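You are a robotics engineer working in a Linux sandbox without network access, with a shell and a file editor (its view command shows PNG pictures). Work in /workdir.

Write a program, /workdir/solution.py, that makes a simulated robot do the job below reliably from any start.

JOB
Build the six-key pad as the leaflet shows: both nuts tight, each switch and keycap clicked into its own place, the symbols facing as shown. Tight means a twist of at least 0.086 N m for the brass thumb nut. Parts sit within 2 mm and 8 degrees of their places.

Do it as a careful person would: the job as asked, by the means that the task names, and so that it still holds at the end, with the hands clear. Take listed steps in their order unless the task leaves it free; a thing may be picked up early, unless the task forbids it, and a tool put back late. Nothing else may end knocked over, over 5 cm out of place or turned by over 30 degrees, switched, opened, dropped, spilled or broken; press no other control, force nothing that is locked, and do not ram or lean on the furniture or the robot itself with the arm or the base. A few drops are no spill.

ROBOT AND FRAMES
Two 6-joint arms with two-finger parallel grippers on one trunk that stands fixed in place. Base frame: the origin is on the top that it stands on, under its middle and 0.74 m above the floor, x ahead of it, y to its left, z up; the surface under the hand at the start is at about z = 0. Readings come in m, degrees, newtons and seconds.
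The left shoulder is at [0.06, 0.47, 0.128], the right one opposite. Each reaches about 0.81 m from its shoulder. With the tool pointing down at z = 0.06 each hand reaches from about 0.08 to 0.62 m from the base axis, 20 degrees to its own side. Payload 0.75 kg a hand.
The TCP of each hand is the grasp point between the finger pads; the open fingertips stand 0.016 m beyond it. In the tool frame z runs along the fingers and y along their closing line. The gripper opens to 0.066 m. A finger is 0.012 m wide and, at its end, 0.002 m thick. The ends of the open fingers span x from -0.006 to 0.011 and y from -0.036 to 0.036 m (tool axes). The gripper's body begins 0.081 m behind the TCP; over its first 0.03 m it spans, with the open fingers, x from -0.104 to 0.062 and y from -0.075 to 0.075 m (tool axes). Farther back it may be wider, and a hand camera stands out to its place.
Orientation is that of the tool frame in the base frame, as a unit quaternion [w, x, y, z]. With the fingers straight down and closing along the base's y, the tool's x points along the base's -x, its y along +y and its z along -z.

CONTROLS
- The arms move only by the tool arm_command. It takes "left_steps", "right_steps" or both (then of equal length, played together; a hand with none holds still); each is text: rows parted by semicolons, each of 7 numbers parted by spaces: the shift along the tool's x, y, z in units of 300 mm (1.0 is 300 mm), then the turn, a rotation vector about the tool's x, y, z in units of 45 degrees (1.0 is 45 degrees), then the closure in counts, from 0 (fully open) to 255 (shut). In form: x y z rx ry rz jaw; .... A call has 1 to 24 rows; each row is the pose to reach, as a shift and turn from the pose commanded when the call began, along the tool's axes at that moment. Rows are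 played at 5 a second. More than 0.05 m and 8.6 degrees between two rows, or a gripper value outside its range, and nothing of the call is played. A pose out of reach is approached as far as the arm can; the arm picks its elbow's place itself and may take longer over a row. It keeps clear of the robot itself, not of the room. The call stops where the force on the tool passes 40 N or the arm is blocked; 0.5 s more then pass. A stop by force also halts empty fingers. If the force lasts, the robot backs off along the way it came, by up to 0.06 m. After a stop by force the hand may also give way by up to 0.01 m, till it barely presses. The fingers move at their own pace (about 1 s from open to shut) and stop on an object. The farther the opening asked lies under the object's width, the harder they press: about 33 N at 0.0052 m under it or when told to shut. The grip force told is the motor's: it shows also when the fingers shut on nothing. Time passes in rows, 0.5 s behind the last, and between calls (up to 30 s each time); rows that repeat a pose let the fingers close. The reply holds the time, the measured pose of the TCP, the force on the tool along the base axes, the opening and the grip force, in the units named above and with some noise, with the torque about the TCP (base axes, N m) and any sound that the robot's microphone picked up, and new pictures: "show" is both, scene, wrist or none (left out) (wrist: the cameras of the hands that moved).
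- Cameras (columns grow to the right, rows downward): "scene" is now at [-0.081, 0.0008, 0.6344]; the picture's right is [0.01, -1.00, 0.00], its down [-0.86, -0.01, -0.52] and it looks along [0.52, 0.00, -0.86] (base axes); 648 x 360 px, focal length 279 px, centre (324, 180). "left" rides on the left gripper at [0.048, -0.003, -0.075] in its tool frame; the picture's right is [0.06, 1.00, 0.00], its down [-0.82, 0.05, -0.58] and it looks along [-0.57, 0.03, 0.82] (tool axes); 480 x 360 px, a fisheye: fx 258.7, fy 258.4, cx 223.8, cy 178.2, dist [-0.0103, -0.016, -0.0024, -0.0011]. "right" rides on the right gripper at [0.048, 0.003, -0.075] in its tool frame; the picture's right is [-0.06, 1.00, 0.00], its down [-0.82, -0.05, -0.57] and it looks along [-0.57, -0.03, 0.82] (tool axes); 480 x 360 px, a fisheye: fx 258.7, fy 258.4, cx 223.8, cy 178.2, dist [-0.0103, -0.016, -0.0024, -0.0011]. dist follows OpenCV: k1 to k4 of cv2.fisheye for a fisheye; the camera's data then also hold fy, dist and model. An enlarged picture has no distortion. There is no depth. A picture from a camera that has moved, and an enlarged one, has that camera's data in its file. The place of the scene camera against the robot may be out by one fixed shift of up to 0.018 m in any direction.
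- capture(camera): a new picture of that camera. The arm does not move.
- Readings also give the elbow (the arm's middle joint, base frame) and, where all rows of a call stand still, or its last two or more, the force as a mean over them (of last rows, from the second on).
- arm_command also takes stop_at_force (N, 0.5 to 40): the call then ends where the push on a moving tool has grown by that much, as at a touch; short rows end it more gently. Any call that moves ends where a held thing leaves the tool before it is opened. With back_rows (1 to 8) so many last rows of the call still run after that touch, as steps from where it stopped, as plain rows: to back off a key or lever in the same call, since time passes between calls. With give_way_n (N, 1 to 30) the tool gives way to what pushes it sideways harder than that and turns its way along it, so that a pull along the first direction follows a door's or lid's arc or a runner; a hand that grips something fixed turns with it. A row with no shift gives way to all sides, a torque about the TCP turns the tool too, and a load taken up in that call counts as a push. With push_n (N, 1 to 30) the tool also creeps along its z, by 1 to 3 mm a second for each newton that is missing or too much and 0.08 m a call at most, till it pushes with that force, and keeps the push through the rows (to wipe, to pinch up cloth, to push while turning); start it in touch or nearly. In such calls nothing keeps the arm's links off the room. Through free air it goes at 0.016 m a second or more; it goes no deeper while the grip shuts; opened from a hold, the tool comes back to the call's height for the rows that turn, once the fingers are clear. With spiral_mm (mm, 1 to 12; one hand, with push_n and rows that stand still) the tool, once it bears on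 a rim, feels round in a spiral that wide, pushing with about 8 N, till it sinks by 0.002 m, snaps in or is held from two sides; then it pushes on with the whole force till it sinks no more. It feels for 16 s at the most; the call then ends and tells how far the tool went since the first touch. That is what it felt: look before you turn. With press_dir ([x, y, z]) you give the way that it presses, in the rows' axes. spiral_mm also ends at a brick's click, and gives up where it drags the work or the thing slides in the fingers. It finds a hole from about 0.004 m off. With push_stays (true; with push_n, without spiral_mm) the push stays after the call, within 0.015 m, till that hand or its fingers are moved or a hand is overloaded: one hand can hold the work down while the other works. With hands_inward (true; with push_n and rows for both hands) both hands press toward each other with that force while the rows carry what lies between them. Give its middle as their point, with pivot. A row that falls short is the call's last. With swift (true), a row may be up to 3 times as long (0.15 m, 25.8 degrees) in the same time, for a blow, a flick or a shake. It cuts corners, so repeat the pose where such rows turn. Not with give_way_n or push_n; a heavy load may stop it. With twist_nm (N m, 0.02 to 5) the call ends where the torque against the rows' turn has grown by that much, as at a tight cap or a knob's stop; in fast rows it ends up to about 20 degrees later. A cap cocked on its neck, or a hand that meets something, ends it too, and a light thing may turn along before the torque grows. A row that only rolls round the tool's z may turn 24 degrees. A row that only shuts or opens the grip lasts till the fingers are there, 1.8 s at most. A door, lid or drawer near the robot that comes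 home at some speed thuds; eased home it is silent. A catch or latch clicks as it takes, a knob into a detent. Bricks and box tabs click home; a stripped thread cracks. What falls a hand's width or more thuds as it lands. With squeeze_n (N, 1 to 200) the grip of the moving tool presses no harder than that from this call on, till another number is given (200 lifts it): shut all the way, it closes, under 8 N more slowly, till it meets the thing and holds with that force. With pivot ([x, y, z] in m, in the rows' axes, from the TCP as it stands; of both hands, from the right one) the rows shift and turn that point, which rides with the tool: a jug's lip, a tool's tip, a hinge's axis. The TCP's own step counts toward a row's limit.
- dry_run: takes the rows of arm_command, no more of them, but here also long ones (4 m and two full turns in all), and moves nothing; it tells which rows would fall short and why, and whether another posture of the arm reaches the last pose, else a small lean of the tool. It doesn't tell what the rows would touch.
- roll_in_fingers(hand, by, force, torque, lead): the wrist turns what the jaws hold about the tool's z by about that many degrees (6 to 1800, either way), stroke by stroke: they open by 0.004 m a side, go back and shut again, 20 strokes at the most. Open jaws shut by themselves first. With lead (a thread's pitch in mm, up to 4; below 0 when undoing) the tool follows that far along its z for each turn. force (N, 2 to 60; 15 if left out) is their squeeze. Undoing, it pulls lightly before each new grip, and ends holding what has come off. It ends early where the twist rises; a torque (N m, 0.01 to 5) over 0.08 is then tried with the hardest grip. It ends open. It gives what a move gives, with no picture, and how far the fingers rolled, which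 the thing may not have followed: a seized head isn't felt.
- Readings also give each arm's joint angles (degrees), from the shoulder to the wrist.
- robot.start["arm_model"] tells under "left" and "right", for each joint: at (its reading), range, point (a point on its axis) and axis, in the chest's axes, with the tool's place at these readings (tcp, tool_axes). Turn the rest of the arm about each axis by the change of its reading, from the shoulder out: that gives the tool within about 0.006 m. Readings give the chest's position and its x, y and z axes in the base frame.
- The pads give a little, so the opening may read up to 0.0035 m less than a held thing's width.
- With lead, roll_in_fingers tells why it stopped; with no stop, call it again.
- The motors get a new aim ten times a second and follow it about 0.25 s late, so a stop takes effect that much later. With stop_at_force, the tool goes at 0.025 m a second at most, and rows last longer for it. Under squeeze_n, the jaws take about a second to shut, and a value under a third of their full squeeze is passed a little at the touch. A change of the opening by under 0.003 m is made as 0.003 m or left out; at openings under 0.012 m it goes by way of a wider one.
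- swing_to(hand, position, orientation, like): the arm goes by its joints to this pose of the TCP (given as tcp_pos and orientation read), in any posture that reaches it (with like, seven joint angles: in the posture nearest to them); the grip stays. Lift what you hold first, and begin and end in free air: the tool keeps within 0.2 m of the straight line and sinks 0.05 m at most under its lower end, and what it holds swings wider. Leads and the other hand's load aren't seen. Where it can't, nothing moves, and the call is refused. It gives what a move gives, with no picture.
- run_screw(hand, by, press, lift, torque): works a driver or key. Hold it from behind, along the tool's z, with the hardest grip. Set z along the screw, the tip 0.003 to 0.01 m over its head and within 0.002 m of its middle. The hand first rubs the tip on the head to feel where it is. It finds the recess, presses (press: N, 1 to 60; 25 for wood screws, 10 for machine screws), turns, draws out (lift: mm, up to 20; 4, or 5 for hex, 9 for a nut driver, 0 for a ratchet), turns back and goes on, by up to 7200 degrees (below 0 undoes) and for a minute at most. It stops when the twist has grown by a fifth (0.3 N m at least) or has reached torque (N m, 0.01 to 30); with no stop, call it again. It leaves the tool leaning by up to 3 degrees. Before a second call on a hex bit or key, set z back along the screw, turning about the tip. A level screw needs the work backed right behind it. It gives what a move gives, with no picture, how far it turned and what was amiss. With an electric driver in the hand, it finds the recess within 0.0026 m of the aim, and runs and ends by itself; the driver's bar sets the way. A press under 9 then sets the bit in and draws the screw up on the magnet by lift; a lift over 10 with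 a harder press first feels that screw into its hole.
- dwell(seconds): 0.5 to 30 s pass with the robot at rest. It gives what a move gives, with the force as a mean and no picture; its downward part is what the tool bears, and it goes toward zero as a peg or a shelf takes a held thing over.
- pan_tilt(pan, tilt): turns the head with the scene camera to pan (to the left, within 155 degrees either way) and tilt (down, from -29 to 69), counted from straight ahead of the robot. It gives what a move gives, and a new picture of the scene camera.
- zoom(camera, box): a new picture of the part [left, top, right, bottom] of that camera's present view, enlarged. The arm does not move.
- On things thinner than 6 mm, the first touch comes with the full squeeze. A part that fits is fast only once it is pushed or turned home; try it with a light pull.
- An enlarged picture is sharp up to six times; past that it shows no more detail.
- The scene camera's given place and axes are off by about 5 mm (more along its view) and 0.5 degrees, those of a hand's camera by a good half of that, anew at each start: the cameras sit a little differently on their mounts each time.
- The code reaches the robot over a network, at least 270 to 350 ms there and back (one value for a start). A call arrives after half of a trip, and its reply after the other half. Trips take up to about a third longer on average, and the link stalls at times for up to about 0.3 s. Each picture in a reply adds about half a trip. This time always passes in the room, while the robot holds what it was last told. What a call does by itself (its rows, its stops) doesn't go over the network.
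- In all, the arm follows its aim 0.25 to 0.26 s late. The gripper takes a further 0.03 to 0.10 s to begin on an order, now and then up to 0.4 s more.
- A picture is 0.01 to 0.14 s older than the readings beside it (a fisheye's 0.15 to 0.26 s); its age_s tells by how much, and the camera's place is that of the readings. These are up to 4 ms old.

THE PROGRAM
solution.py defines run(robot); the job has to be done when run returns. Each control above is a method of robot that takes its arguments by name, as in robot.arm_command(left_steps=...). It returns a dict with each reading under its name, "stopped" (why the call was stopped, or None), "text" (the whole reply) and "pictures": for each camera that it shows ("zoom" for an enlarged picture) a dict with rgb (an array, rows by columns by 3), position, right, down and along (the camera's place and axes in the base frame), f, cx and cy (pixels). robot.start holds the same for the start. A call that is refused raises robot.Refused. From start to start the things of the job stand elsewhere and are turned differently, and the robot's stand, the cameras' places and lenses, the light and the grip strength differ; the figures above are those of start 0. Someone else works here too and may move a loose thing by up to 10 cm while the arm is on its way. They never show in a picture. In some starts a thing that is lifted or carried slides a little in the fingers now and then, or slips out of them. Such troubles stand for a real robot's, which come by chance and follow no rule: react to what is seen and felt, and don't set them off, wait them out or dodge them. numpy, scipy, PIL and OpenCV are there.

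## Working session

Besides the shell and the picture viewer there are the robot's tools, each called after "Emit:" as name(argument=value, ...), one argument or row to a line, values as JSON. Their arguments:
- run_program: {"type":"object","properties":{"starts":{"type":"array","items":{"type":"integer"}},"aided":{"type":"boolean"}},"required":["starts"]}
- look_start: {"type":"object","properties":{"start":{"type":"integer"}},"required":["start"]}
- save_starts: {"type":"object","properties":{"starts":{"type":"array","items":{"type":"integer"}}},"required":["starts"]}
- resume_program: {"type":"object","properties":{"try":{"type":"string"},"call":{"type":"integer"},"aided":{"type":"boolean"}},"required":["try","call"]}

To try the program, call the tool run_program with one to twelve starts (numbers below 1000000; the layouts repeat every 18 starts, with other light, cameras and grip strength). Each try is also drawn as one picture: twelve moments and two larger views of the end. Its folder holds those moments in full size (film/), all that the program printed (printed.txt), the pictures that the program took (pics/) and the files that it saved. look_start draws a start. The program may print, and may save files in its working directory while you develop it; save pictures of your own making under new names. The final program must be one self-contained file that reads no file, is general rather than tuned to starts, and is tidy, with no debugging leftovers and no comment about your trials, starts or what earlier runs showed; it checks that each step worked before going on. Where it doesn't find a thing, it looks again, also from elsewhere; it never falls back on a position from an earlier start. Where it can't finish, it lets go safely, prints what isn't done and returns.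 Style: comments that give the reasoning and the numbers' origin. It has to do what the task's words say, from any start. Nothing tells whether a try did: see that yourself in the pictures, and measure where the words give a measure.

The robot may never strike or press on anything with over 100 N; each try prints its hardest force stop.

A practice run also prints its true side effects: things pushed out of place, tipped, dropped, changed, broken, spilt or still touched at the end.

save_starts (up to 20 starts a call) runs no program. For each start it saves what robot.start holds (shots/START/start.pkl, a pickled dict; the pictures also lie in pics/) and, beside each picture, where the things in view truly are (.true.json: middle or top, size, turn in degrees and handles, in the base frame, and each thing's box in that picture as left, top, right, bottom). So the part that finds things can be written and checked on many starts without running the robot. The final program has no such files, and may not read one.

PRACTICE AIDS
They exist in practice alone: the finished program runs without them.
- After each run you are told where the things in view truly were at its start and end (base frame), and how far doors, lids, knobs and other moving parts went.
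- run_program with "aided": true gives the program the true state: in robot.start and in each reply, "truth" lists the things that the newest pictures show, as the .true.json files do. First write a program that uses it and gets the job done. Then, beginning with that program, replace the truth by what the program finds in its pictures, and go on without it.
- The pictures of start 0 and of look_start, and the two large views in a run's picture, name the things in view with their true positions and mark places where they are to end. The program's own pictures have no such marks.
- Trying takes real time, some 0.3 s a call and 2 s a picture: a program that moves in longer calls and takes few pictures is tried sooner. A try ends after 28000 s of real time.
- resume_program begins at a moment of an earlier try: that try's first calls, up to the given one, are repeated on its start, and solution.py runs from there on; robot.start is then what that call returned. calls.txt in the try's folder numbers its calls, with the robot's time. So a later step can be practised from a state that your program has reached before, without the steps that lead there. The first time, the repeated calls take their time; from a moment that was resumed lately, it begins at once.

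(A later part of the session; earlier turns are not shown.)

```bash
cd /workdir; cat src/k_job.py
```

```text
from j_skills import *


# ---------------------------------------------------------------- the job

TRIES = 7       # so often a part may go wrong before the job is given up
LEANS = [(yaw, pitch, 0) for pitch in (-15, 0, 20) for yaw in (0, -40, 40, -90, 90, -140, 140)]


class Job:
    def __init__(self, robot):
        self.robot, self.room, self.head = robot, Room(robot.start), Head(robot)
        self.hands = [Hand(robot, side, self.room) for side in ("left", "right")]
        self.lay = 0.0      # the tilt at which the part in hand lay
        self.line_ups = 3   # tries that are left to line the boards up

    def park(self, but=None):
        for hand in self.hands:
            if hand is not but:
                hand.park()

    def go(self, hand, goal, opening):
        """Only one hand is over the work at a time."""
        self.park(but=hand)
        hand.opening = opening
        hand.travel(goal)

    def go_and_see(self, point, span):
        """Takes the nearer hand to where its camera sees a point from `span` away, or a little farther."""
        for hand in sorted(self.hands, key=lambda hand: np.linalg.norm(hand.shoulder - point)):
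            for goal in vantages(hand, point, LEANS, ((span, 0.65), (span + 0.04, 0.65)), 0.012):
                self.go(hand, goal, FULL_GAP)
                return hand
        raise Trouble("no hand gets to see the place")

    # ---- finding things

    def prepare(self):
        """Calibrates the cameras and arms on the base, and finds all things."""
        for pan, tilt_down in ((0, 62), (8, 58), (-8, 58)):
            try:
                self.robot.pan_tilt(pan=pan, tilt=tilt_down)
                self.park()
                sightings = find_landmarks(self.head.view(), self.room, self.head)
                for hand in self.hands:
                    hand.find_fingers()
                    sight_landmark(hand, sightings)
                    hand.park()
                landmark = self.room.base.pose
                self.survey(tumbled=False)
                base = self.room.base.pose
                if base is None or distance(base, landmark) > 2 * MM or angle(base, landmark) > 1:
                    raise Trouble("the base was moved while the arms were calibrated on it")
                self.room.base.pose = landmark
                return
            except Trouble as trouble:
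                print(f"Looking again: {trouble}.")
                for part in self.room.parts:
                    part.pose = None
        raise Trouble("the cameras do not show the work")

    def survey(self, tumbled=True):
        """With the arms out of the way, checks where everything is."""
        self.park()
        room, view = self.room, self.head.view()
        find_leaflet(view, room)
        pad = room.base.pose
        riders = [] if pad is None else [part for part in room.parts if part.by_seat(pad)]
        if pad is not None:
            room.base.pose = find_again(view, room, room.base)
        if room.base.pose is None:
            room.base.pose = find_flat(view, room, room.base, room.pad())
        for part in riders:
            part.pose = None if room.base.pose is None else room.base.pose @ inverse(pad) @ part.pose
        for thing in room.things(room.robot, room.leaflet, room.base):
            if not thing.mounted:
                thing.pose = find_again(view, room, thing)
        find_missing(view, room, tumbled)

    def hunt(self, thing):
        """Looks for a missing thing with the scene camera, and with the hands' at its seat and all over the table."""
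        self.survey()
        if thing.pose is None and thing in self.room.parts and self.room.base.pose is not None:
            try:
                sight_seated(self.go_and_see(apply(self.room.base.pose, thing.seat[:3, 3]), 0.13), thing)
            except Trouble:
                thing.pose = None
        places = [(x, y * side, 0) for side in (1, -1) for x, y in
                  ((0.2, 0.08), (0.38, 0.08), (0.38, 0.26), (0.5, 0.3), (0.38, 0.44), (0.2, 0.26), (0.03, 0.26), (0.03, 0.09))]
        for place in np.array(places):
            if thing.pose is not None:
                return
            with suppress(Trouble):
                hand = self.go_and_see(place, 0.24)
                view = top_view(hand.look([place], 0.15))
                fingers = Thing("fingers", finger_screen(hand.gap))
                fingers.pose = hand.pose
                view.blind = cover(view, [fingers], 4)
                find_missing(view, self.room, tumbled=True)
        if thing.pose is None:
            raise Trouble(f"no camera shows the {thing.name}")

    # ---- building

    def approach(self, part):
        """Chooses a grasp and brings its hand over the part; the close look may change the choice."""
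        there = None
        for _ in range(3):
            grasp = choose_grasp(self.hands, part)
            if grasp is None and there is not None:
                break
            if grasp is None:       # the scene camera's millimetres may be all that is missing
                there = self.go_and_see(part.pose[:3, 3], 0.15)
            else:
                goal = part.pose @ grasp.tool @ shift(z=-BACK)
                if there is grasp.hand and distance(there.pose, goal) < 0.018 and angle(there.pose, goal) < 15:
                    there.opening = grasp.opening
                    return grasp
                there = grasp.hand
                self.go(there, goal, grasp.opening)
            sight_loose(there, part, 0.01)
        if grasp is None:
            raise Trouble("neither hand can get at it")
        return grasp

    def lay_down(self, hand, roll=False):
        """Puts the held part on the table, as it lay before or rolled one step nearer to upright."""
        part, tilted = hand.held, self.lay
        rest = next_rest(part, tilted) if roll else min(part.rests, key=lambda rest: abs(rest - tilted))
        put_down(hand, choose_spot(self.hands, hand, rest))

    def advance(self, part):
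        """Takes a part one step on: to a better place, nearer to upright, or home."""
        for thing in (self.room.base, part):
            if thing.pose is None:
                self.hunt(thing)
        grasp, pad = self.approach(part), self.room.base.pose
        hand, begun = grasp.hand, False
        hand.heard, self.lay = "", tilt(part.pose)
        if part.by_seat(pad):       # an earlier step has left it there
            pad = sight_pad(hand, part)
            part.mounted = is_home(part, pad)
            if part.mounted:
                return
            begun = isinstance(part, Piece) and grasp.purpose == "seat" and part.sits(part.pose, pad, part.caught)
        part.fast = False
        pinch(grasp, part)
        if not begun:
            hand.lift(0.025)
            sight_held(hand)
            seat = choose_seat(hand, part, inverse(hand.grasp), hand.gap)[1] if grasp.purpose == "seat" else None
            if seat is None:
                return self.lay_down(hand, grasp.purpose == "roll")
            pad = insert(hand, seat)
        loosely = isinstance(part, Nut) and self.line_ups > 0
        fasten(hand, pad, loosely)
        part.mounted = is_home(part, sight_seated(hand, part))
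        if loosely:
            self.line_up()
        elif not part.mounted:
            raise Trouble("it is not home")

    def line_up(self):
        """Starting a nut jolts the loose boards, so they are lined up after that and before it clamps them."""
        self.line_ups -= 1
        plate = self.room.parts[1]
        grasp = best_grasp(self.hands, plate, self.room.base.pose @ plate.seat, "move")
        if grasp is not None:
            self.go(grasp.hand, self.room.base.pose @ plate.seat @ grasp.tool @ shift(z=-BACK), grasp.opening)
            line_up(grasp, plate)
        self.line_ups = 0

    def free_hands(self):
        """After a mishap: lays down what a hand still holds, and backs the fingers out."""
        for hand in self.hands:
            part = hand.held
            if part is not None and hand.gap > 8:
                part.pose = hand.pose @ hand.grasp
                # What is on its stud or has clicked in would take the pad along.
                if not (part.mounted or distance(part.pose, self.room.base.pose @ part.seat) < part.caught + MM):
                    with suppress(Trouble):
                        hand.lift(0.025)
                        self.lay_down(hand)
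                if hand.held is not None:
                    with suppress(Trouble):
                        hand.glide(shift(z=-hand.pose[2, 3]) @ hand.pose, 5 * MM, stop_at_force=8, may_stop=True)
            if hand.pose[2, 3] < 0.06 or hand.held is not None:
                hand.open(hand.gap + 8)
                with suppress(Trouble):
                    hand.lift(0.03)

    def look_over(self):
        """Checks the mounted parts that no other covers; one that has left its place is to be fitted again."""
        parts, pad = self.room.parts, self.room.base.pose
        covers = parts[1:3] + [None] * 2 + parts[10:] + [None] * 6
        shown = [part for part, above in zip(parts, covers) if part.mounted and not (above and above.by_seat(pad))]
        if shown:
            hand = self.go_and_see(apply(pad, (0, 0, 0.03)), 0.15)
        for part in shown:
            with suppress(Trouble):
                part.mounted = is_home(part, sight_seated(hand, part))

    def build(self, parts):
        """Fits the parts in their order, till a look over the whole pad finds all of them home."""
        mishaps, steps = Counter(), Counter()
        while not all(part.mounted for part in parts):
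            part = next(part for part in parts if not part.mounted)
            steps[part] += 1
            if mishaps[part] >= TRIES or steps[part] > 3 * TRIES:
                raise Trouble(f"the {part.name} cannot be fitted")
            try:
                self.advance(part)
                if all(part.mounted for part in parts):
                    self.look_over()
            except (Trouble, self.robot.Refused) as trouble:
                print(f"The {part.name}: {trouble}.")
                mishaps[part] += 1
                self.free_hands()
                with suppress(Trouble):
                    self.survey()
                    if mishaps[part] % 2 == 0 and self.room.base.pose is not None:
                        self.look_over()


def run(robot):
    job = Job(robot)
    try:
        job.prepare()
        job.build(job.room.parts)
    except (Trouble, robot.Refused) as trouble:
        print(f"Giving up: {trouble}.")
    job.free_hands()
    with suppress(Trouble):
        job.park()
    undone = [part.name for part in job.room.parts if not part.mounted]
    print("Not fitted: " + ", ".join(undone) + "." if undone else "The pad is built.")
```

```bash
cd /workdir; cat src/j_skills.py
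```

```text
from i_sight import *


# ---------------------------------------------------------------- taking, laying down and mounting parts

TWIST = 0.12            # N m: well over the 0.086 asked for, and under the 0.22 at which the pads slip
NUT_GAP = 26.0          # mm: the open jaws pass round a nut with 4 mm to spare


def pinch(grasp, part):
    """From BACK over a part: looks once more from close by, goes round it and shuts the jaws."""
    hand = grasp.hand
    hand.glide(part.pose @ grasp.tool @ shift(z=-0.014))
    sight_loose(hand, part, 4 * MM)
    goal = part.pose @ grasp.tool
    hand.glide(goal @ shift(z=-2 * MM), 5 * MM)
    hand.settle(goal, 0.7 * MM, 0.5 * MM)
    if distance(hand.pose, goal) > 2.5 * MM:
        raise Trouble("the fingers do not get round it")
    close_on(hand, part, inverse(grasp.tool), grasp.width)


def close_on(hand, part, grasp, width):
    hand.grip(part.squeeze)
    if not width - 4 < hand.gap < width + 2.5:      # the pads give by up to 3.5 mm
        raise Trouble(f"the jaws shut to {hand.gap:.1f} mm")
    hand.held, hand.grasp = part, grasp


def let_go(hand, gap):
    """Eases off any push, and opens."""
    hand.held.pose = hand.pose @ hand.grasp
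    hand.glide(hand.pose)
    hand.open(gap)


def put_down(hand, T):
    """Lays the held part down at pose T, from 0.6 mm over the table."""
    part = hand.held
    hand.travel(shift(z=0.02) @ T @ inverse(hand.grasp))
    with suppress(Trouble):     # unseen, it is taken to sit as it did
        sight_held(hand)
    goal = shift(z=0.6 * MM) @ T @ inverse(hand.grasp)
    hand.glide(shift(z=2.5 * MM) @ goal, 5 * MM)
    hand.settle(goal, 3 * MM, 0.6 * MM, apply(hand.grasp, Piece.marks), tries=3)
    part.pose = shift(*apply(hand.pose, hand.grasp[:3, 3])[:2] - T[:2, 3]) @ T
    hand.open(hand.gap + 10)
    hand.glide(hand.pose @ shift(z=-BACK))


def free_roll(hand, nut, goal):
    """The widest range of the hand's spin at a pose in which its bracket meets nothing."""
    q = hand.joints(goal)
    widest = run = []
    for spin in range(-165, 166, 10) if q is not None else ():
        free = hand.clearance([hand.chain.tool(np.r_[q[:5], spin * hand.sense])], NUT_GAP, nut)[0] > 1.5 * MM
        run = run + [spin] if free else []
        widest = max(widest, run, key=len)
    if len(widest) < 8:
        raise Trouble("there is no room to turn it")
    return widest[0], widest[-1], q[5] * hand.sense


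def insert(hand, seat):
    """Brings the held part over a seat (in the pad's frame), and lowers it till it has gone in."""
    part, pad = hand.held, hand.room.base.pose

    def over(height):
        return shift(z=height) @ pad @ seat @ inverse(hand.grasp)

    if isinstance(part, Nut):       # the first stroke is to be a whole one
        first, _, spin = free_roll(hand, part, over(0))
        seat = seat @ turn("z", spin - first)
    hand.travel(over(part.entry + 0.012))
    pad = sight_both(hand)
    for _ in range(5):
        hand.anchor()
        hand.glide(over(part.entry + 4 * MM), 4 * MM)
        pad = sight_both(hand)
        hand.settle(over(part.entry + 1.2 * MM), 0.33 * MM, 0.6 * MM, apply(hand.grasp, part.marks), tries=10)
        hand.glide(over(part.landing), MM)
        if isinstance(part, Piece):
            hand.press(over(part.landing), 3, 6, 6)
        pad = sight_both(hand)
        if isinstance(part, Switch) and not is_in(hand, pad) and part.standing(part.pose, pad)[1] < part.landing:
            # Its hole leaves 0.15 mm a side, which is finer than the arm: it feels its way in.
            hand.hold(2, may_stop=True, push_n=18, spiral_mm=2)
            pad = sight_both(hand)
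        if is_in(hand, pad):
            return pad
    raise Trouble("it does not go in")


def clicked(hand):
    return "snap" in hand.heard or "click" in hand.heard


def is_in(hand, pad):
    return clicked(hand) or hand.held.sits(hand.held.pose, pad, hand.held.caught)


def lower_board(hand, pad):
    """Lowers the held board along the studs, to where it can be let go."""
    board = hand.held
    height = release_height(board, inverse(hand.grasp), hand.gap) + 0.6 * MM
    goal = shift(z=height) @ board.like(pad @ board.seat, board.pose) @ inverse(hand.grasp)
    hand.glide(shift(z=MM) @ goal, 2 * MM)
    hand.settle(goal, 0.45 * MM, 0.5 * MM, apply(hand.grasp, board.marks), tries=5)


def line_up(grasp, plate):
    """From BACK over the loose plate: shifts it till its holes lie over those of the circuit board.

    Each board has play on the studs, but a switch has to pass through both: its pin has 0.35 mm
    to spare in the one and its body 0.15 mm in the other.
    """
    hand, keys = grasp.hand, rect(95, 0, 0) * MM
    for spare in (0.4, 0.45, 0.55, 0.7):
        move, holes = sight_layers(hand), apply(plate.pose, keys)
        if np.linalg.norm(apply(move, holes) - holes, axis=1).max() < spare * MM:
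            return
        pinch(grasp, plate)
        goal = shift(z=0.8 * MM) @ sight_layers(hand) @ hand.pose
        hand.glide(shift(z=0.8 * MM) @ hand.pose)
        hand.settle(goal, 0.3 * MM, 0.4 * MM, apply(hand.grasp, keys), tries=10)
        hand.open(grasp.opening)
        hand.lift(0.025)


def click_home(hand):
    """Presses harder and harder till it clicks; the robot itself stops at 40 N."""
    start = hand.pose
    for force in range(10, 39, 4):
        # The part slides in the fingers, so each push counts from the height that has been reached.
        sunk = start[2, 3] - hand.pose[2, 3]
        if clicked(hand) or sunk > 6 * MM or hand.press(shift(z=-sunk) @ start, force - 2, force, force, may_stop=True):
            break
    return clicked(hand)


def stroke(hand, degrees, step, twist):
    """Turns the held nut by up to so many degrees; tells whether the twist ended that."""
    # Pressed down, the base stays put; left free, it turns along at about 0.08 N m.
    hand.press(hand.pose, 6, 12, 12)
    calls = int(np.ceil(degrees / 110))
    for _ in range(calls):
        stopped = hand.roll(degrees / calls, step, twist_nm=twist, may_stop=True)
        if stopped and "torque" not in stopped:
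            raise Trouble(stopped)
        if stopped:
            return True
    return False


def regrip(hand, spin, aside):
    """Lets the nut go, turns back to `spin` and takes it again, `aside` of the pads' middle. Returns its height."""
    nut = hand.held
    let_go(hand, NUT_GAP)
    hand.anchor()
    hand.roll(spin - hand.spin)
    pad = sight_seated(hand, nut)
    if not nut.sits(nut.pose, pad, nut.caught):
        raise Trouble("it has come off its stud")
    nut.pose = shift(*nut.pose[:3, 3]) @ turn("z", bearing(-hand.pose[:3, 0]))
    tool = shift(aside, 0, nut.tips) @ DOWN
    if distance(hand.pose, nut.pose @ tool) > 8 * MM:
        raise Trouble("the pad has slid away")
    hand.settle(nut.pose @ tool, 0.55 * MM, 0.8 * MM)
    close_on(hand, nut, inverse(tool), nut.width)
    return nut.standing(nut.pose, pad)[1]


def tighten(hand, pad, until):
    """Runs the held nut down, some seven turns, till it is under the height `until` or else tight.

    For the long strokes it has to sit on the wrist's axis, near the pads' rear edge, where a hard
    twist would squeeze it out. So these end at half the twist, and a short one from the pads'
    middle finishes it. A stop comes a quarter of a second late, hence the slow rows near the end.
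    """
    nut = hand.held
    first, last, _ = free_roll(hand, nut, hand.pose)
    height, finishing = nut.standing(nut.pose, pad)[1], 0
    for _ in range(40):
        if height < until:
            return False
        if finishing:
            finishing -= 1
            if stroke(hand, 45, 2, TWIST) and height < nut.home:
                return True
        elif stroke(hand, last - hand.spin, 5 if height < 1.3 * MM else 15, TWIST / 2) and height < 1.3 * MM:
            finishing = 3
        height = regrip(hand, first, 0 if finishing else -TIPS[0, 3])
    raise Trouble("it does not get tight")


def fasten(hand, pad, loosely):
    """Drives home the held part that has gone in, and lets it go. A nut may be left `loosely`, 2 mm up."""
    part = hand.held
    if isinstance(part, Board):
        lower_board(hand, pad)
    elif isinstance(part, Nut):
        part.fast = tighten(hand, pad, 2.6 * MM if loosely else -np.inf)
    else:
        part.fast = click_home(hand)
    let_go(hand, hand.gap + 9)
    hand.lift(0.025)


def is_home(part, pad):
    """A board only has to lie in its place; a piece has to be fast there, too."""
    if isinstance(part, Board):
        return part.sits(part.pose, pad, part.home)
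    return part.fast and distance(part.pose, pad @ part.seat) < 2.5 * MM
```

```bash
cd /workdir; cat src/i_sight.py src/h_plan.py
```

```text
from h_plan import *


# ---------------------------------------------------------------- looking closely with a hand's camera

# Shares of a model's edges that a picture confirms: right fits have 0.7 to 1, wrong ones up to 0.5.
GOOD, FAIR = 0.68, 0.52


def vantages(hand, point, turns, aims, margin):
    """For each turn of the hand (yaw, pitch, roll), a free pose from which its camera sees a point.

    Each aim is a distance, and how far ahead of the fingers' direction the point lies (as a sine).
    """
    for yaw, pitch, roll in turns:
        R = turn("z", bearing(point - hand.shoulder) + yaw) @ DOWN @ turn("y", pitch) @ turn("x", roll)
        for span, ahead in aims:
            goal = shift(*point - apply(R, hand.camera[:3, 3] + span * unit(np.array([-ahead, 0, 0.9])))) @ R
            if hand.joints(goal) is not None and min(hand.clearance([goal], FULL_GAP)) > margin:
                yield goal
                break


def sight_landmark(hand, sightings):
    """Looks at the bare base from all round, and calibrates the arm by what it sees."""
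    base, own = hand.room.base, 0
    turns = ((0, 0, 0), (-45, 10, -15), (-100, -10, 15), (-150, 0, 0), (0, -15, 0), (45, -15, 15), (100, 10, -15),
             (150, 0, 10), (20, 20, 0), (-20, 20, 20))
    aims = ((0.18, 0.42), (0.22, 0.42), (0.26, 0.3), (0.26, 0.6), (0.3, 0.8))
    for goal in vantages(hand, apply(base.pose, (0, 0, DECK_Z * MM)), turns, aims, 0.025):
        hand.travel(goal, 0.025)
        picture = hand.look(apply(base.pose, base.shape.corners), 0.03 if own < 3 else 0.015)
        # At first the hand may be off by 12 degrees and some centimetres.
        yaws, heights, reach = (range(-12, 13, 3), (-0.015, 0, 0.015), 0.04) if own < 3 else ((-3, 0, 3), (0,), 0.015)
        guesses = [shift(z=z) @ swivel(base.pose, yaw) for yaw in yaws for z in heights]
        fit = search_closely(picture, base.shape, guesses, reach, 2.5 * MM, near(0.03, 10),
                             hand.screen(base.pose[:3, 3], 0.1, base), 5)
        if fit.share > FAIR:
            own += 1
            sightings.append(Sighting(hand, hand.q, base, picture, fit))
            calibrate(sightings)
        if own == 8:
            break
    if own < 2:
        raise Trouble(f"the {hand.side} camera does not find the base")


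def best_fit(picture, shape, stages, screen):
    """Searches in stages, each of guesses, reach and prior, till a fit is good. None if none is fair."""
    best = None
    for guesses, reach, prior in stages:
        fit = search_closely(picture, shape, guesses, reach, max(0.7 * MM, shape.radius / 80), prior, screen)
        best = fit if best is None or fit.share > best.share + 0.03 else best
        if best.share > GOOD:
            break
    return best if best.share > FAIR and best.count > 50 else None


def read_symbol(picture, part, T, screen):
    """Of the poses that only a symbol tells from T, the one that the picture shows."""
    fits = [refine(picture, part.shape, facing, partial(near(0.3 * MM, 1), facing), (4, 2), screen)
            for facing in part.facings(T)]
    return max(fits, key=lambda fit: fit.share).pose if len(fits) > 1 else T


def sight_loose(hand, part, reach):
    """Finds a part that lies within `reach` of where it was, though maybe on another side."""
    T = part.pose
    picture = hand.look(apply(T, part.shape.corners), reach + 2 * MM)
    screen = hand.screen(T[:3, 3], part.shape.radius, part)
    if isinstance(part, Board):
        stages = [([shift(z=z * MM) @ swivel(T, yaw) @ turn("x", roll) for z in (-4, 0, 4) for yaw in yaws for roll in rolls],
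                   reach, near(5 * MM, 5)) for yaws, rolls in (((-2, 0, 2), (0,)), (range(-8, 9, 2), (-12, 0, 12)))]
    else:
        middle, level = apply(T, part.middle), apply(T, part.shape.corners)[:, 2].min()
        stages = [([swivel(T, yaw) for yaw in (-10, 0, 10)], reach, resting(1.5 * MM, 2)),
                  (part.guesses(middle, level, part.rests), reach + 4 * MM, resting(2 * MM, 3)),
                  (part.guesses(middle, level, range(0, 180, 15)), reach + 4 * MM, near(6 * MM, 15))]
    fit = best_fit(picture, part.blank, stages, screen)
    if fit is None or apply(fit.pose, part.shape.corners)[:, 2].min() < -4 * MM:
        raise Trouble("it is not where it was last seen")
    part.pose = part.like(read_symbol(picture, part, fit.pose, screen), T)


def sight_held(hand):
    """Finds how the held part sits in the fingers; it can slide, and turn about the closing line."""
    part, T = hand.held, hand.pose @ hand.grasp
    picture = hand.look(apply(T, part.shape.corners), 6 * MM)
    step = 3 if isinstance(part, Board) else 10

    def turned(steps):
        return [hand.pose @ shift(z=-2 * MM) @ turn("y", step * i) @ shift(z=2 * MM) @ hand.grasp for i in steps]

    stages = [(turned((-1, 0, 1)), 3 * MM, near(3 * MM, 8)), (turned(range(-9, 10)), 8 * MM, near(5 * MM, 12))]
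    fit = best_fit(picture, part.blank, stages, hand.screen(T[:3, 3], part.shape.radius, part))
    if fit is None:
        raise Trouble("it does not show between the fingers")
    hand.grasp = inverse(hand.pose) @ part.like(fit.pose, T) if isinstance(part, Nut) else inverse(hand.pose) @ fit.pose
    part.pose = hand.pose @ hand.grasp


def pad_screen(hand):
    room = hand.room
    return hand.screen(room.base.pose[:3, 3], 0.12, room.base, *(part for part in room.parts if part.mounted))


def sight_whole(hand):
    """Finds a pad that has moved by some centimetres, in a view that takes in its ends."""
    base = hand.room.base
    guesses = [shift(x, y) @ swivel(base.pose, yaw)
               for x, y in product((-0.02, 0, 0.02), repeat=2) for yaw in range(-24, 25, 4)]
    fit = search(hand.look_wide(), hand.room.pad(), guesses, 0.012, 1.5 * MM, resting(MM, 0.3), pad_screen(hand), 6)
    if fit.share < FAIR:
        raise Trouble("the pad is not where it was last seen")
    base.pose = flat(fit.pose)


def sight_pad(hand, part):
    """The pad's pose as it shows around a part's seat; the base slides at a touch."""
    room, plated = hand.room, hand.room.parts[1].mounted
    for again in (False, True):
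        seat = room.base.pose @ part.seat
        picture = hand.look(apply(seat, part.shape.corners), 35 * MM)
        fit = best_fit(picture, room.pad(base=not plated), [([room.base.pose], 3 * MM, resting(MM, 0.3))], pad_screen(hand))
        # All keys look alike from close by, so after a larger shift this might be the next one.
        if fit is not None and (again or fit.share > 0.8 and distance(fit.pose @ part.seat, seat) < 2.5 * MM):
            break
        if again:
            raise Trouble("the pad does not show around its seat")
        sight_whole(hand)
    if plated and isinstance(part, Nut):        # its stud belongs to the base
        play = near(np.array([0.6, 0.6, 0.05]) * MM, (0.03, 0.03, 0.4))
        fit = refine(picture, room.pad(keys=False), fit.pose, partial(play, fit.pose), (6, 4, 3, 2), pad_screen(hand))
    room.base.pose = flat(fit.pose)
    return fit.pose


def sight_layers(hand):
    """The move that would bring the plate's holes over those of the circuit board under it."""
    (board, plate), rings = hand.room.parts[:2], rings_shape(KEY_X)
    under = sight_pad(hand, plate) @ board.seat
    picture = hand.look(apply(under, rings.edges[:, :3]), 6 * MM)
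    play = near(np.array([3, 3, 0.02]) * MM, (0.02, 0.02, 1))
    fit = best_fit(picture, rings, [([swivel(under, yaw) for yaw in (-0.6, 0, 0.6)], 3.5 * MM, play)],
                   hand.screen(under[:3, 3], 0.06, hand.room.base, board))
    if fit is None:
        raise Trouble("the circuit board does not show through the plate")
    return fit.pose @ inverse(under)


def sight_both(hand):
    """Finds the held part and the pad from one place, so that the camera's errors cancel."""
    sight_held(hand)
    return sight_pad(hand, hand.held)


def sight_seated(hand, part):
    """Finds a part on or just over its seat, and returns the pad's pose as seen from the same place."""
    part.mounted, part.pose = False, hand.room.base.pose @ part.seat
    pad = sight_pad(hand, part)
    guesses = [shift(z=z) @ pad @ part.seat for z in np.linspace(0, part.entry, 3)]
    picture = hand.look(apply(guesses[1], part.shape.corners), 8 * MM)
    screen = hand.screen(part.pose[:3, 3], part.shape.radius, part)
    fit = best_fit(picture, part.blank, [(guesses[:1], 2 * MM, near(2 * MM, 3)), (guesses, 5 * MM, near(4 * MM, 8))], screen)
    if fit is None:
        raise Trouble("it does not show at its seat")
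    part.pose = read_symbol(picture, part, fit.pose, screen)
    return pad
from g_hand import *


# ---------------------------------------------------------------- choosing grasps and places

BACK = 0.03             # the hand comes in along its fingers from this far
UPRIGHT = 45            # a part that tilts less than this can be taken as it is to be seated


class Grasp:
    """A way for a hand to hold a part: the tool's pose in the part's frame, and widths in mm."""

    def __init__(self, hand, purpose, tool, width, opening, cost):
        self.hand, self.purpose, self.tool = hand, purpose, tool
        self.width, self.opening, self.cost = width, opening, cost


def next_rest(part, tilted):
    """The pose, one step nearer to upright, to lay a piece down in."""
    return max((rest for rest in part.rests if rest < tilted - 20), default=0.0)


def board_holds(board, T):
    for (x, y, yaw, width), (i, z), lean in product(board.places, enumerate(board.depths), (0, 12, -12, 24, -24)):
        place = shift(x * MM, y * MM) @ turn("z", yaw)
        # Where a board leans across the jaws, the hand goes along with only two thirds of that.
        slope = np.arcsin((T @ place)[2, 1]) / DEG
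        for roll, flip in product((0,) if abs(slope) < 10 else (0, -slope / 3), (0, 180)):
            depth = z + 2 * abs(np.sin(lean * DEG)) - width / 2 * abs(np.tan(roll * DEG))
            yield ((x / 35) ** 2 + (y / 20) ** 2 + (lean / 12) ** 2 + i * 0.7 + abs(roll) / 4, width,
                   place @ shift(z=depth * MM) @ turn("x", roll) @ turn("y", lean) @ turn("z", flip) @ DOWN)


def piece_holds(piece, T, purpose):
    """To "seat" a piece, the fingers lie along its axis. To "move" it, they come from above.

    To "roll" it over, they lean toward its top, so that leaning the other way stands it up.
    """
    round_ = isinstance(piece, Nut)
    first = bearing(T[2, :2]) if round_ and tilt(T) > UPRIGHT else 0
    for yaw in first + np.arange(0, 360, 30 if round_ and abs(T[2, 2]) > 0.7 else 90):
        facing = turn("z", yaw)
        up = (T @ facing)[2, :3]
        if abs(up[1]) > 0.35:
            continue
        tilted = np.arctan2(-up[0], up[2]) / DEG
        level = facing @ shift(*piece.middle) @ turn("y", -tilted)
        if purpose == "seat":
            # A nut sits on the axis of the wrist's roll, and the others in the middle of the pads.
            aside, leans = (-TIPS[0, 3], (0,)) if round_ else (0, (0, 10, -10, 20, -20))
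            for lean in leans:
                tips = shift(aside, 0, piece.tips + 5 * MM * abs(np.sin(lean * DEG)))
                yield (lean / 8) ** 2, piece.width, facing @ tips @ turn("y", lean) @ DOWN
        elif purpose == "roll":
            for lean in np.copysign((42, 37, 32), tilted):
                # The camera's side of the gripper can go lower than the bracket's.
                after = lean - tilted + np.copysign(next_rest(piece, abs(tilted)), tilted)
                yield ((lean + after + 12) / 12) ** 2, piece.width, level @ turn("y", lean) @ DOWN @ shift(z=2 * MM)
        else:
            for lean in (0, 12, -12, 24, -24, 36, -36):
                yield (lean / 20) ** 2, piece.width, level @ turn("y", lean) @ DOWN @ shift(z=2 * MM)
                if isinstance(piece, Switch) and 80 < abs(tilted) < 120:
                    # Close by a wall, it can still be had between its stem and its pin, 18.7 mm apart.
                    yield 6 + (lean / 20) ** 2, 18.7, (shift(z=0.9 * MM) @ level @ turn("z", 90) @ turn("y", lean)
                                                       @ DOWN @ shift(z=4.5 * MM))


def holds(part, T, purpose):
    """Ways to hold a part at pose T, the simplest first: a cost, the width and the tool's pose in its frame."""
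    found = board_holds(part, T) if isinstance(part, Board) else piece_holds(part, T, purpose)
    return sorted(found, key=lambda hold: hold[0])


def strain(hand, goal, gap, part, way=None):
    """How awkward a tool pose is: about 0 for an easy one, and infinite where it can't be had.

    The hand comes along its fingers, or straight down by `way` metres.
    """
    before = goal @ shift(z=-BACK) if way is None else shift(z=way) @ goal
    if max(hand.stretch(goal), hand.stretch(before)) > 0.602:
        return np.inf
    room, height = hand.clearance([goal, pose(goal[:3, :3], (goal[:3, 3] + before[:3, 3]) / 2), before], gap, part)
    if room < 0.4 * MM or height < -0.3 * MM:
        return np.inf
    q = hand.joints(goal)
    if q is None or hand.joints(before) is None:
        return np.inf
    excess = np.array([(hand.stretch(goal) - 0.53) / 0.028, (40 - q[4]) / 10, abs(q[3]) / 70, abs(q[5]) / 250,
                       (10 - hand.headroom(q)) / 4, (4 * MM - room) / (1.8 * MM), (0.6 * MM - height) / MM])
    return float((excess.clip(0) ** 2).sum())


def release_height(part, tool, width):
    """Fingertips that reach far under a board have to let it go higher up on the studs."""
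    if not isinstance(part, Board):
        return 0.0
    return max(0.0, (part.depths[0] - 1) * MM - apply(tool, rect(11, width, 0) * MM)[:, 2].min())


def choose_seat(hand, part, tool, width):
    """The strain at the least awkward of a part's like-looking seats, and that seat in the pad's frame."""
    best, height = (np.inf, None), release_height(part, tool, width)
    if height > part.landing:
        return best
    for yaw in np.linspace(0, 360, min(part.turns, 12), endpoint=False):
        seat = part.seat @ turn("z", yaw)
        # On switches and caps the jaws close across the row, where there is room.
        if isinstance(part, (Board, Nut)) or abs((seat @ tool)[1, 1]) > 0.7:
            cost = strain(hand, shift(z=height) @ hand.room.base.pose @ seat @ tool, width + 8, part, part.entry + 0.012)
            best = min(best, (cost, seat), key=lambda found: found[0])
    return best


def best_grasp(hands, part, T, purpose, limit=np.inf):
    """The least costly grasp of a part at pose T, or None."""
    low = apply(T, part.shape.corners)[:, 2].min()
    if low < 1.5 * MM:      # it lies on the table, whatever the cameras make of its height
        T = shift(z=-low) @ T
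    best = None
    for cost, width, tool in holds(part, T, purpose):
        for hand in hands:
            for spare in (12, 8, 5):        # mm by which the jaws open wider than the part
                total = cost + (12 - spare) / 5
                if total >= limit:
                    break
                total += strain(hand, T @ tool, width + spare, part)
                if total < limit and purpose == "seat":
                    total += choose_seat(hand, part, tool, width)[0]
                if total < limit:
                    best, limit = Grasp(hand, purpose, tool, width, width + spare, total), total
    return best


def seating_costs(hands, part):
    """For each hand, the least that seating a part costs it, however well the part lies."""
    return {hand: min(cost + choose_seat(hand, part, tool, width)[0]
                      for cost, width, tool in holds(part, np.eye(4), "seat")[:24]) for hand in hands}


def next_grasp(hands, part, T, limit=np.inf):
    """The grasp that takes a part at pose T a step on toward its seat, or None."""
    return best_grasp(hands, part, T, "seat" if tilt(T) < UPRIGHT else "roll", limit)


def choose_grasp(hands, part):
    """Takes a part a step on if that is easy enough, and else moves it to a better place first."""
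    least = min(seating_costs(hands, part).values())
    if least == np.inf:
        raise Trouble("neither hand can reach its seat")
    onward = next_grasp(hands, part, part.pose)
    if onward is not None and part.by_seat(hands[0].room.base.pose):
        return onward
    # What it is worth to save a move, in units of strain; a thin board is hard to get up again.
    worth = (10 if isinstance(part, Board) else 4) + least * (tilt(part.pose) < UPRIGHT)
    limit = np.inf if onward is None else onward.cost - worth
    return best_grasp(hands, part, part.pose, "move", limit) or onward


def free_spots(hand, taker, part):
    """Bare places on the table that both hands reach, the best first."""
    xs, ys = np.meshgrid(np.arange(0.06, 0.47, 0.01), np.arange(-0.3, 0.301, 0.01))
    points = np.c_[xs.ravel(), ys.ravel(), np.full(xs.size, 2 * MM)]
    room = hand.room.clearance(points, part, limit=0.06)
    costs = ((0.06 - room) / 0.02) ** 2 + np.linalg.norm(points - hand.pose[:3, 3], axis=1) / 0.25
    for arm in (hand, taker):
        reach = np.linalg.norm(points - arm.shoulder, axis=1)
        costs += ((reach - 0.53).clip(0) / 0.028) ** 2 + ((0.36 - reach).clip(0) / 0.05) ** 2
    costs[room < 0.02] = np.inf
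    while costs.min() < 30:
        best = points[costs.argmin()]
        yield best
        costs[np.linalg.norm(points - best, axis=1) < 0.025] = np.inf


def choose_spot(hands, hand, rest):
    """A pose on the table, tilted by `rest`, for the part in the hand, from which the next step is easy."""
    part, tool = hand.held, inverse(hand.grasp)
    seating = seating_costs(hands, part)
    taker = min(hands, key=lambda other: seating[other] - (other is hand))
    # Of the sides that it can lie on, the one that leaves the hand most nearly upright.
    first = -bearing(tool[:2, 1]) if isinstance(part, Nut) else 0
    laid = min((part.lying(0, 0, 0, rest) @ turn("z", first + yaw) for yaw in range(0, 360, 90)),
               key=lambda T: (T @ tool)[2, 2])
    # Fingertips that reach under the part touch the table first.
    laid = shift(z=max(0, -apply(laid @ tool, rect(11, hand.gap + 14, 0) * MM)[:, 2].min())) @ laid
    best, limit, outline = None, np.inf, part.shape.samples(8 * MM)
    for tried, spot in enumerate(islice(free_spots(hand, taker, part), 40)):
        for yaw in range(0, 360, 15 if isinstance(part, Board) else 30):
            T = shift(*spot[:2]) @ turn("z", yaw) @ laid
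            room = hand.room.clearance(apply(T, outline), part).min()
            cost = tried * 0.2 + (max(0, 0.014 - room) / 0.005) ** 2 if room > 4 * MM else np.inf
            if cost < limit:
                cost += strain(hand, T @ tool, hand.gap + 10, part, 0.02)
            if cost < limit:
                onward = next_grasp([taker], part, T, min(limit - cost, 15 + seating[taker]))
                cost += 50 if onward is None else onward.cost
            if cost < limit:
                best, limit = T, cost
        if limit < tried * 0.5 + 1 + seating[taker] * (rest < UPRIGHT):
            break
    if best is None:
        raise Trouble("there is no place to put it down")
    return best
```

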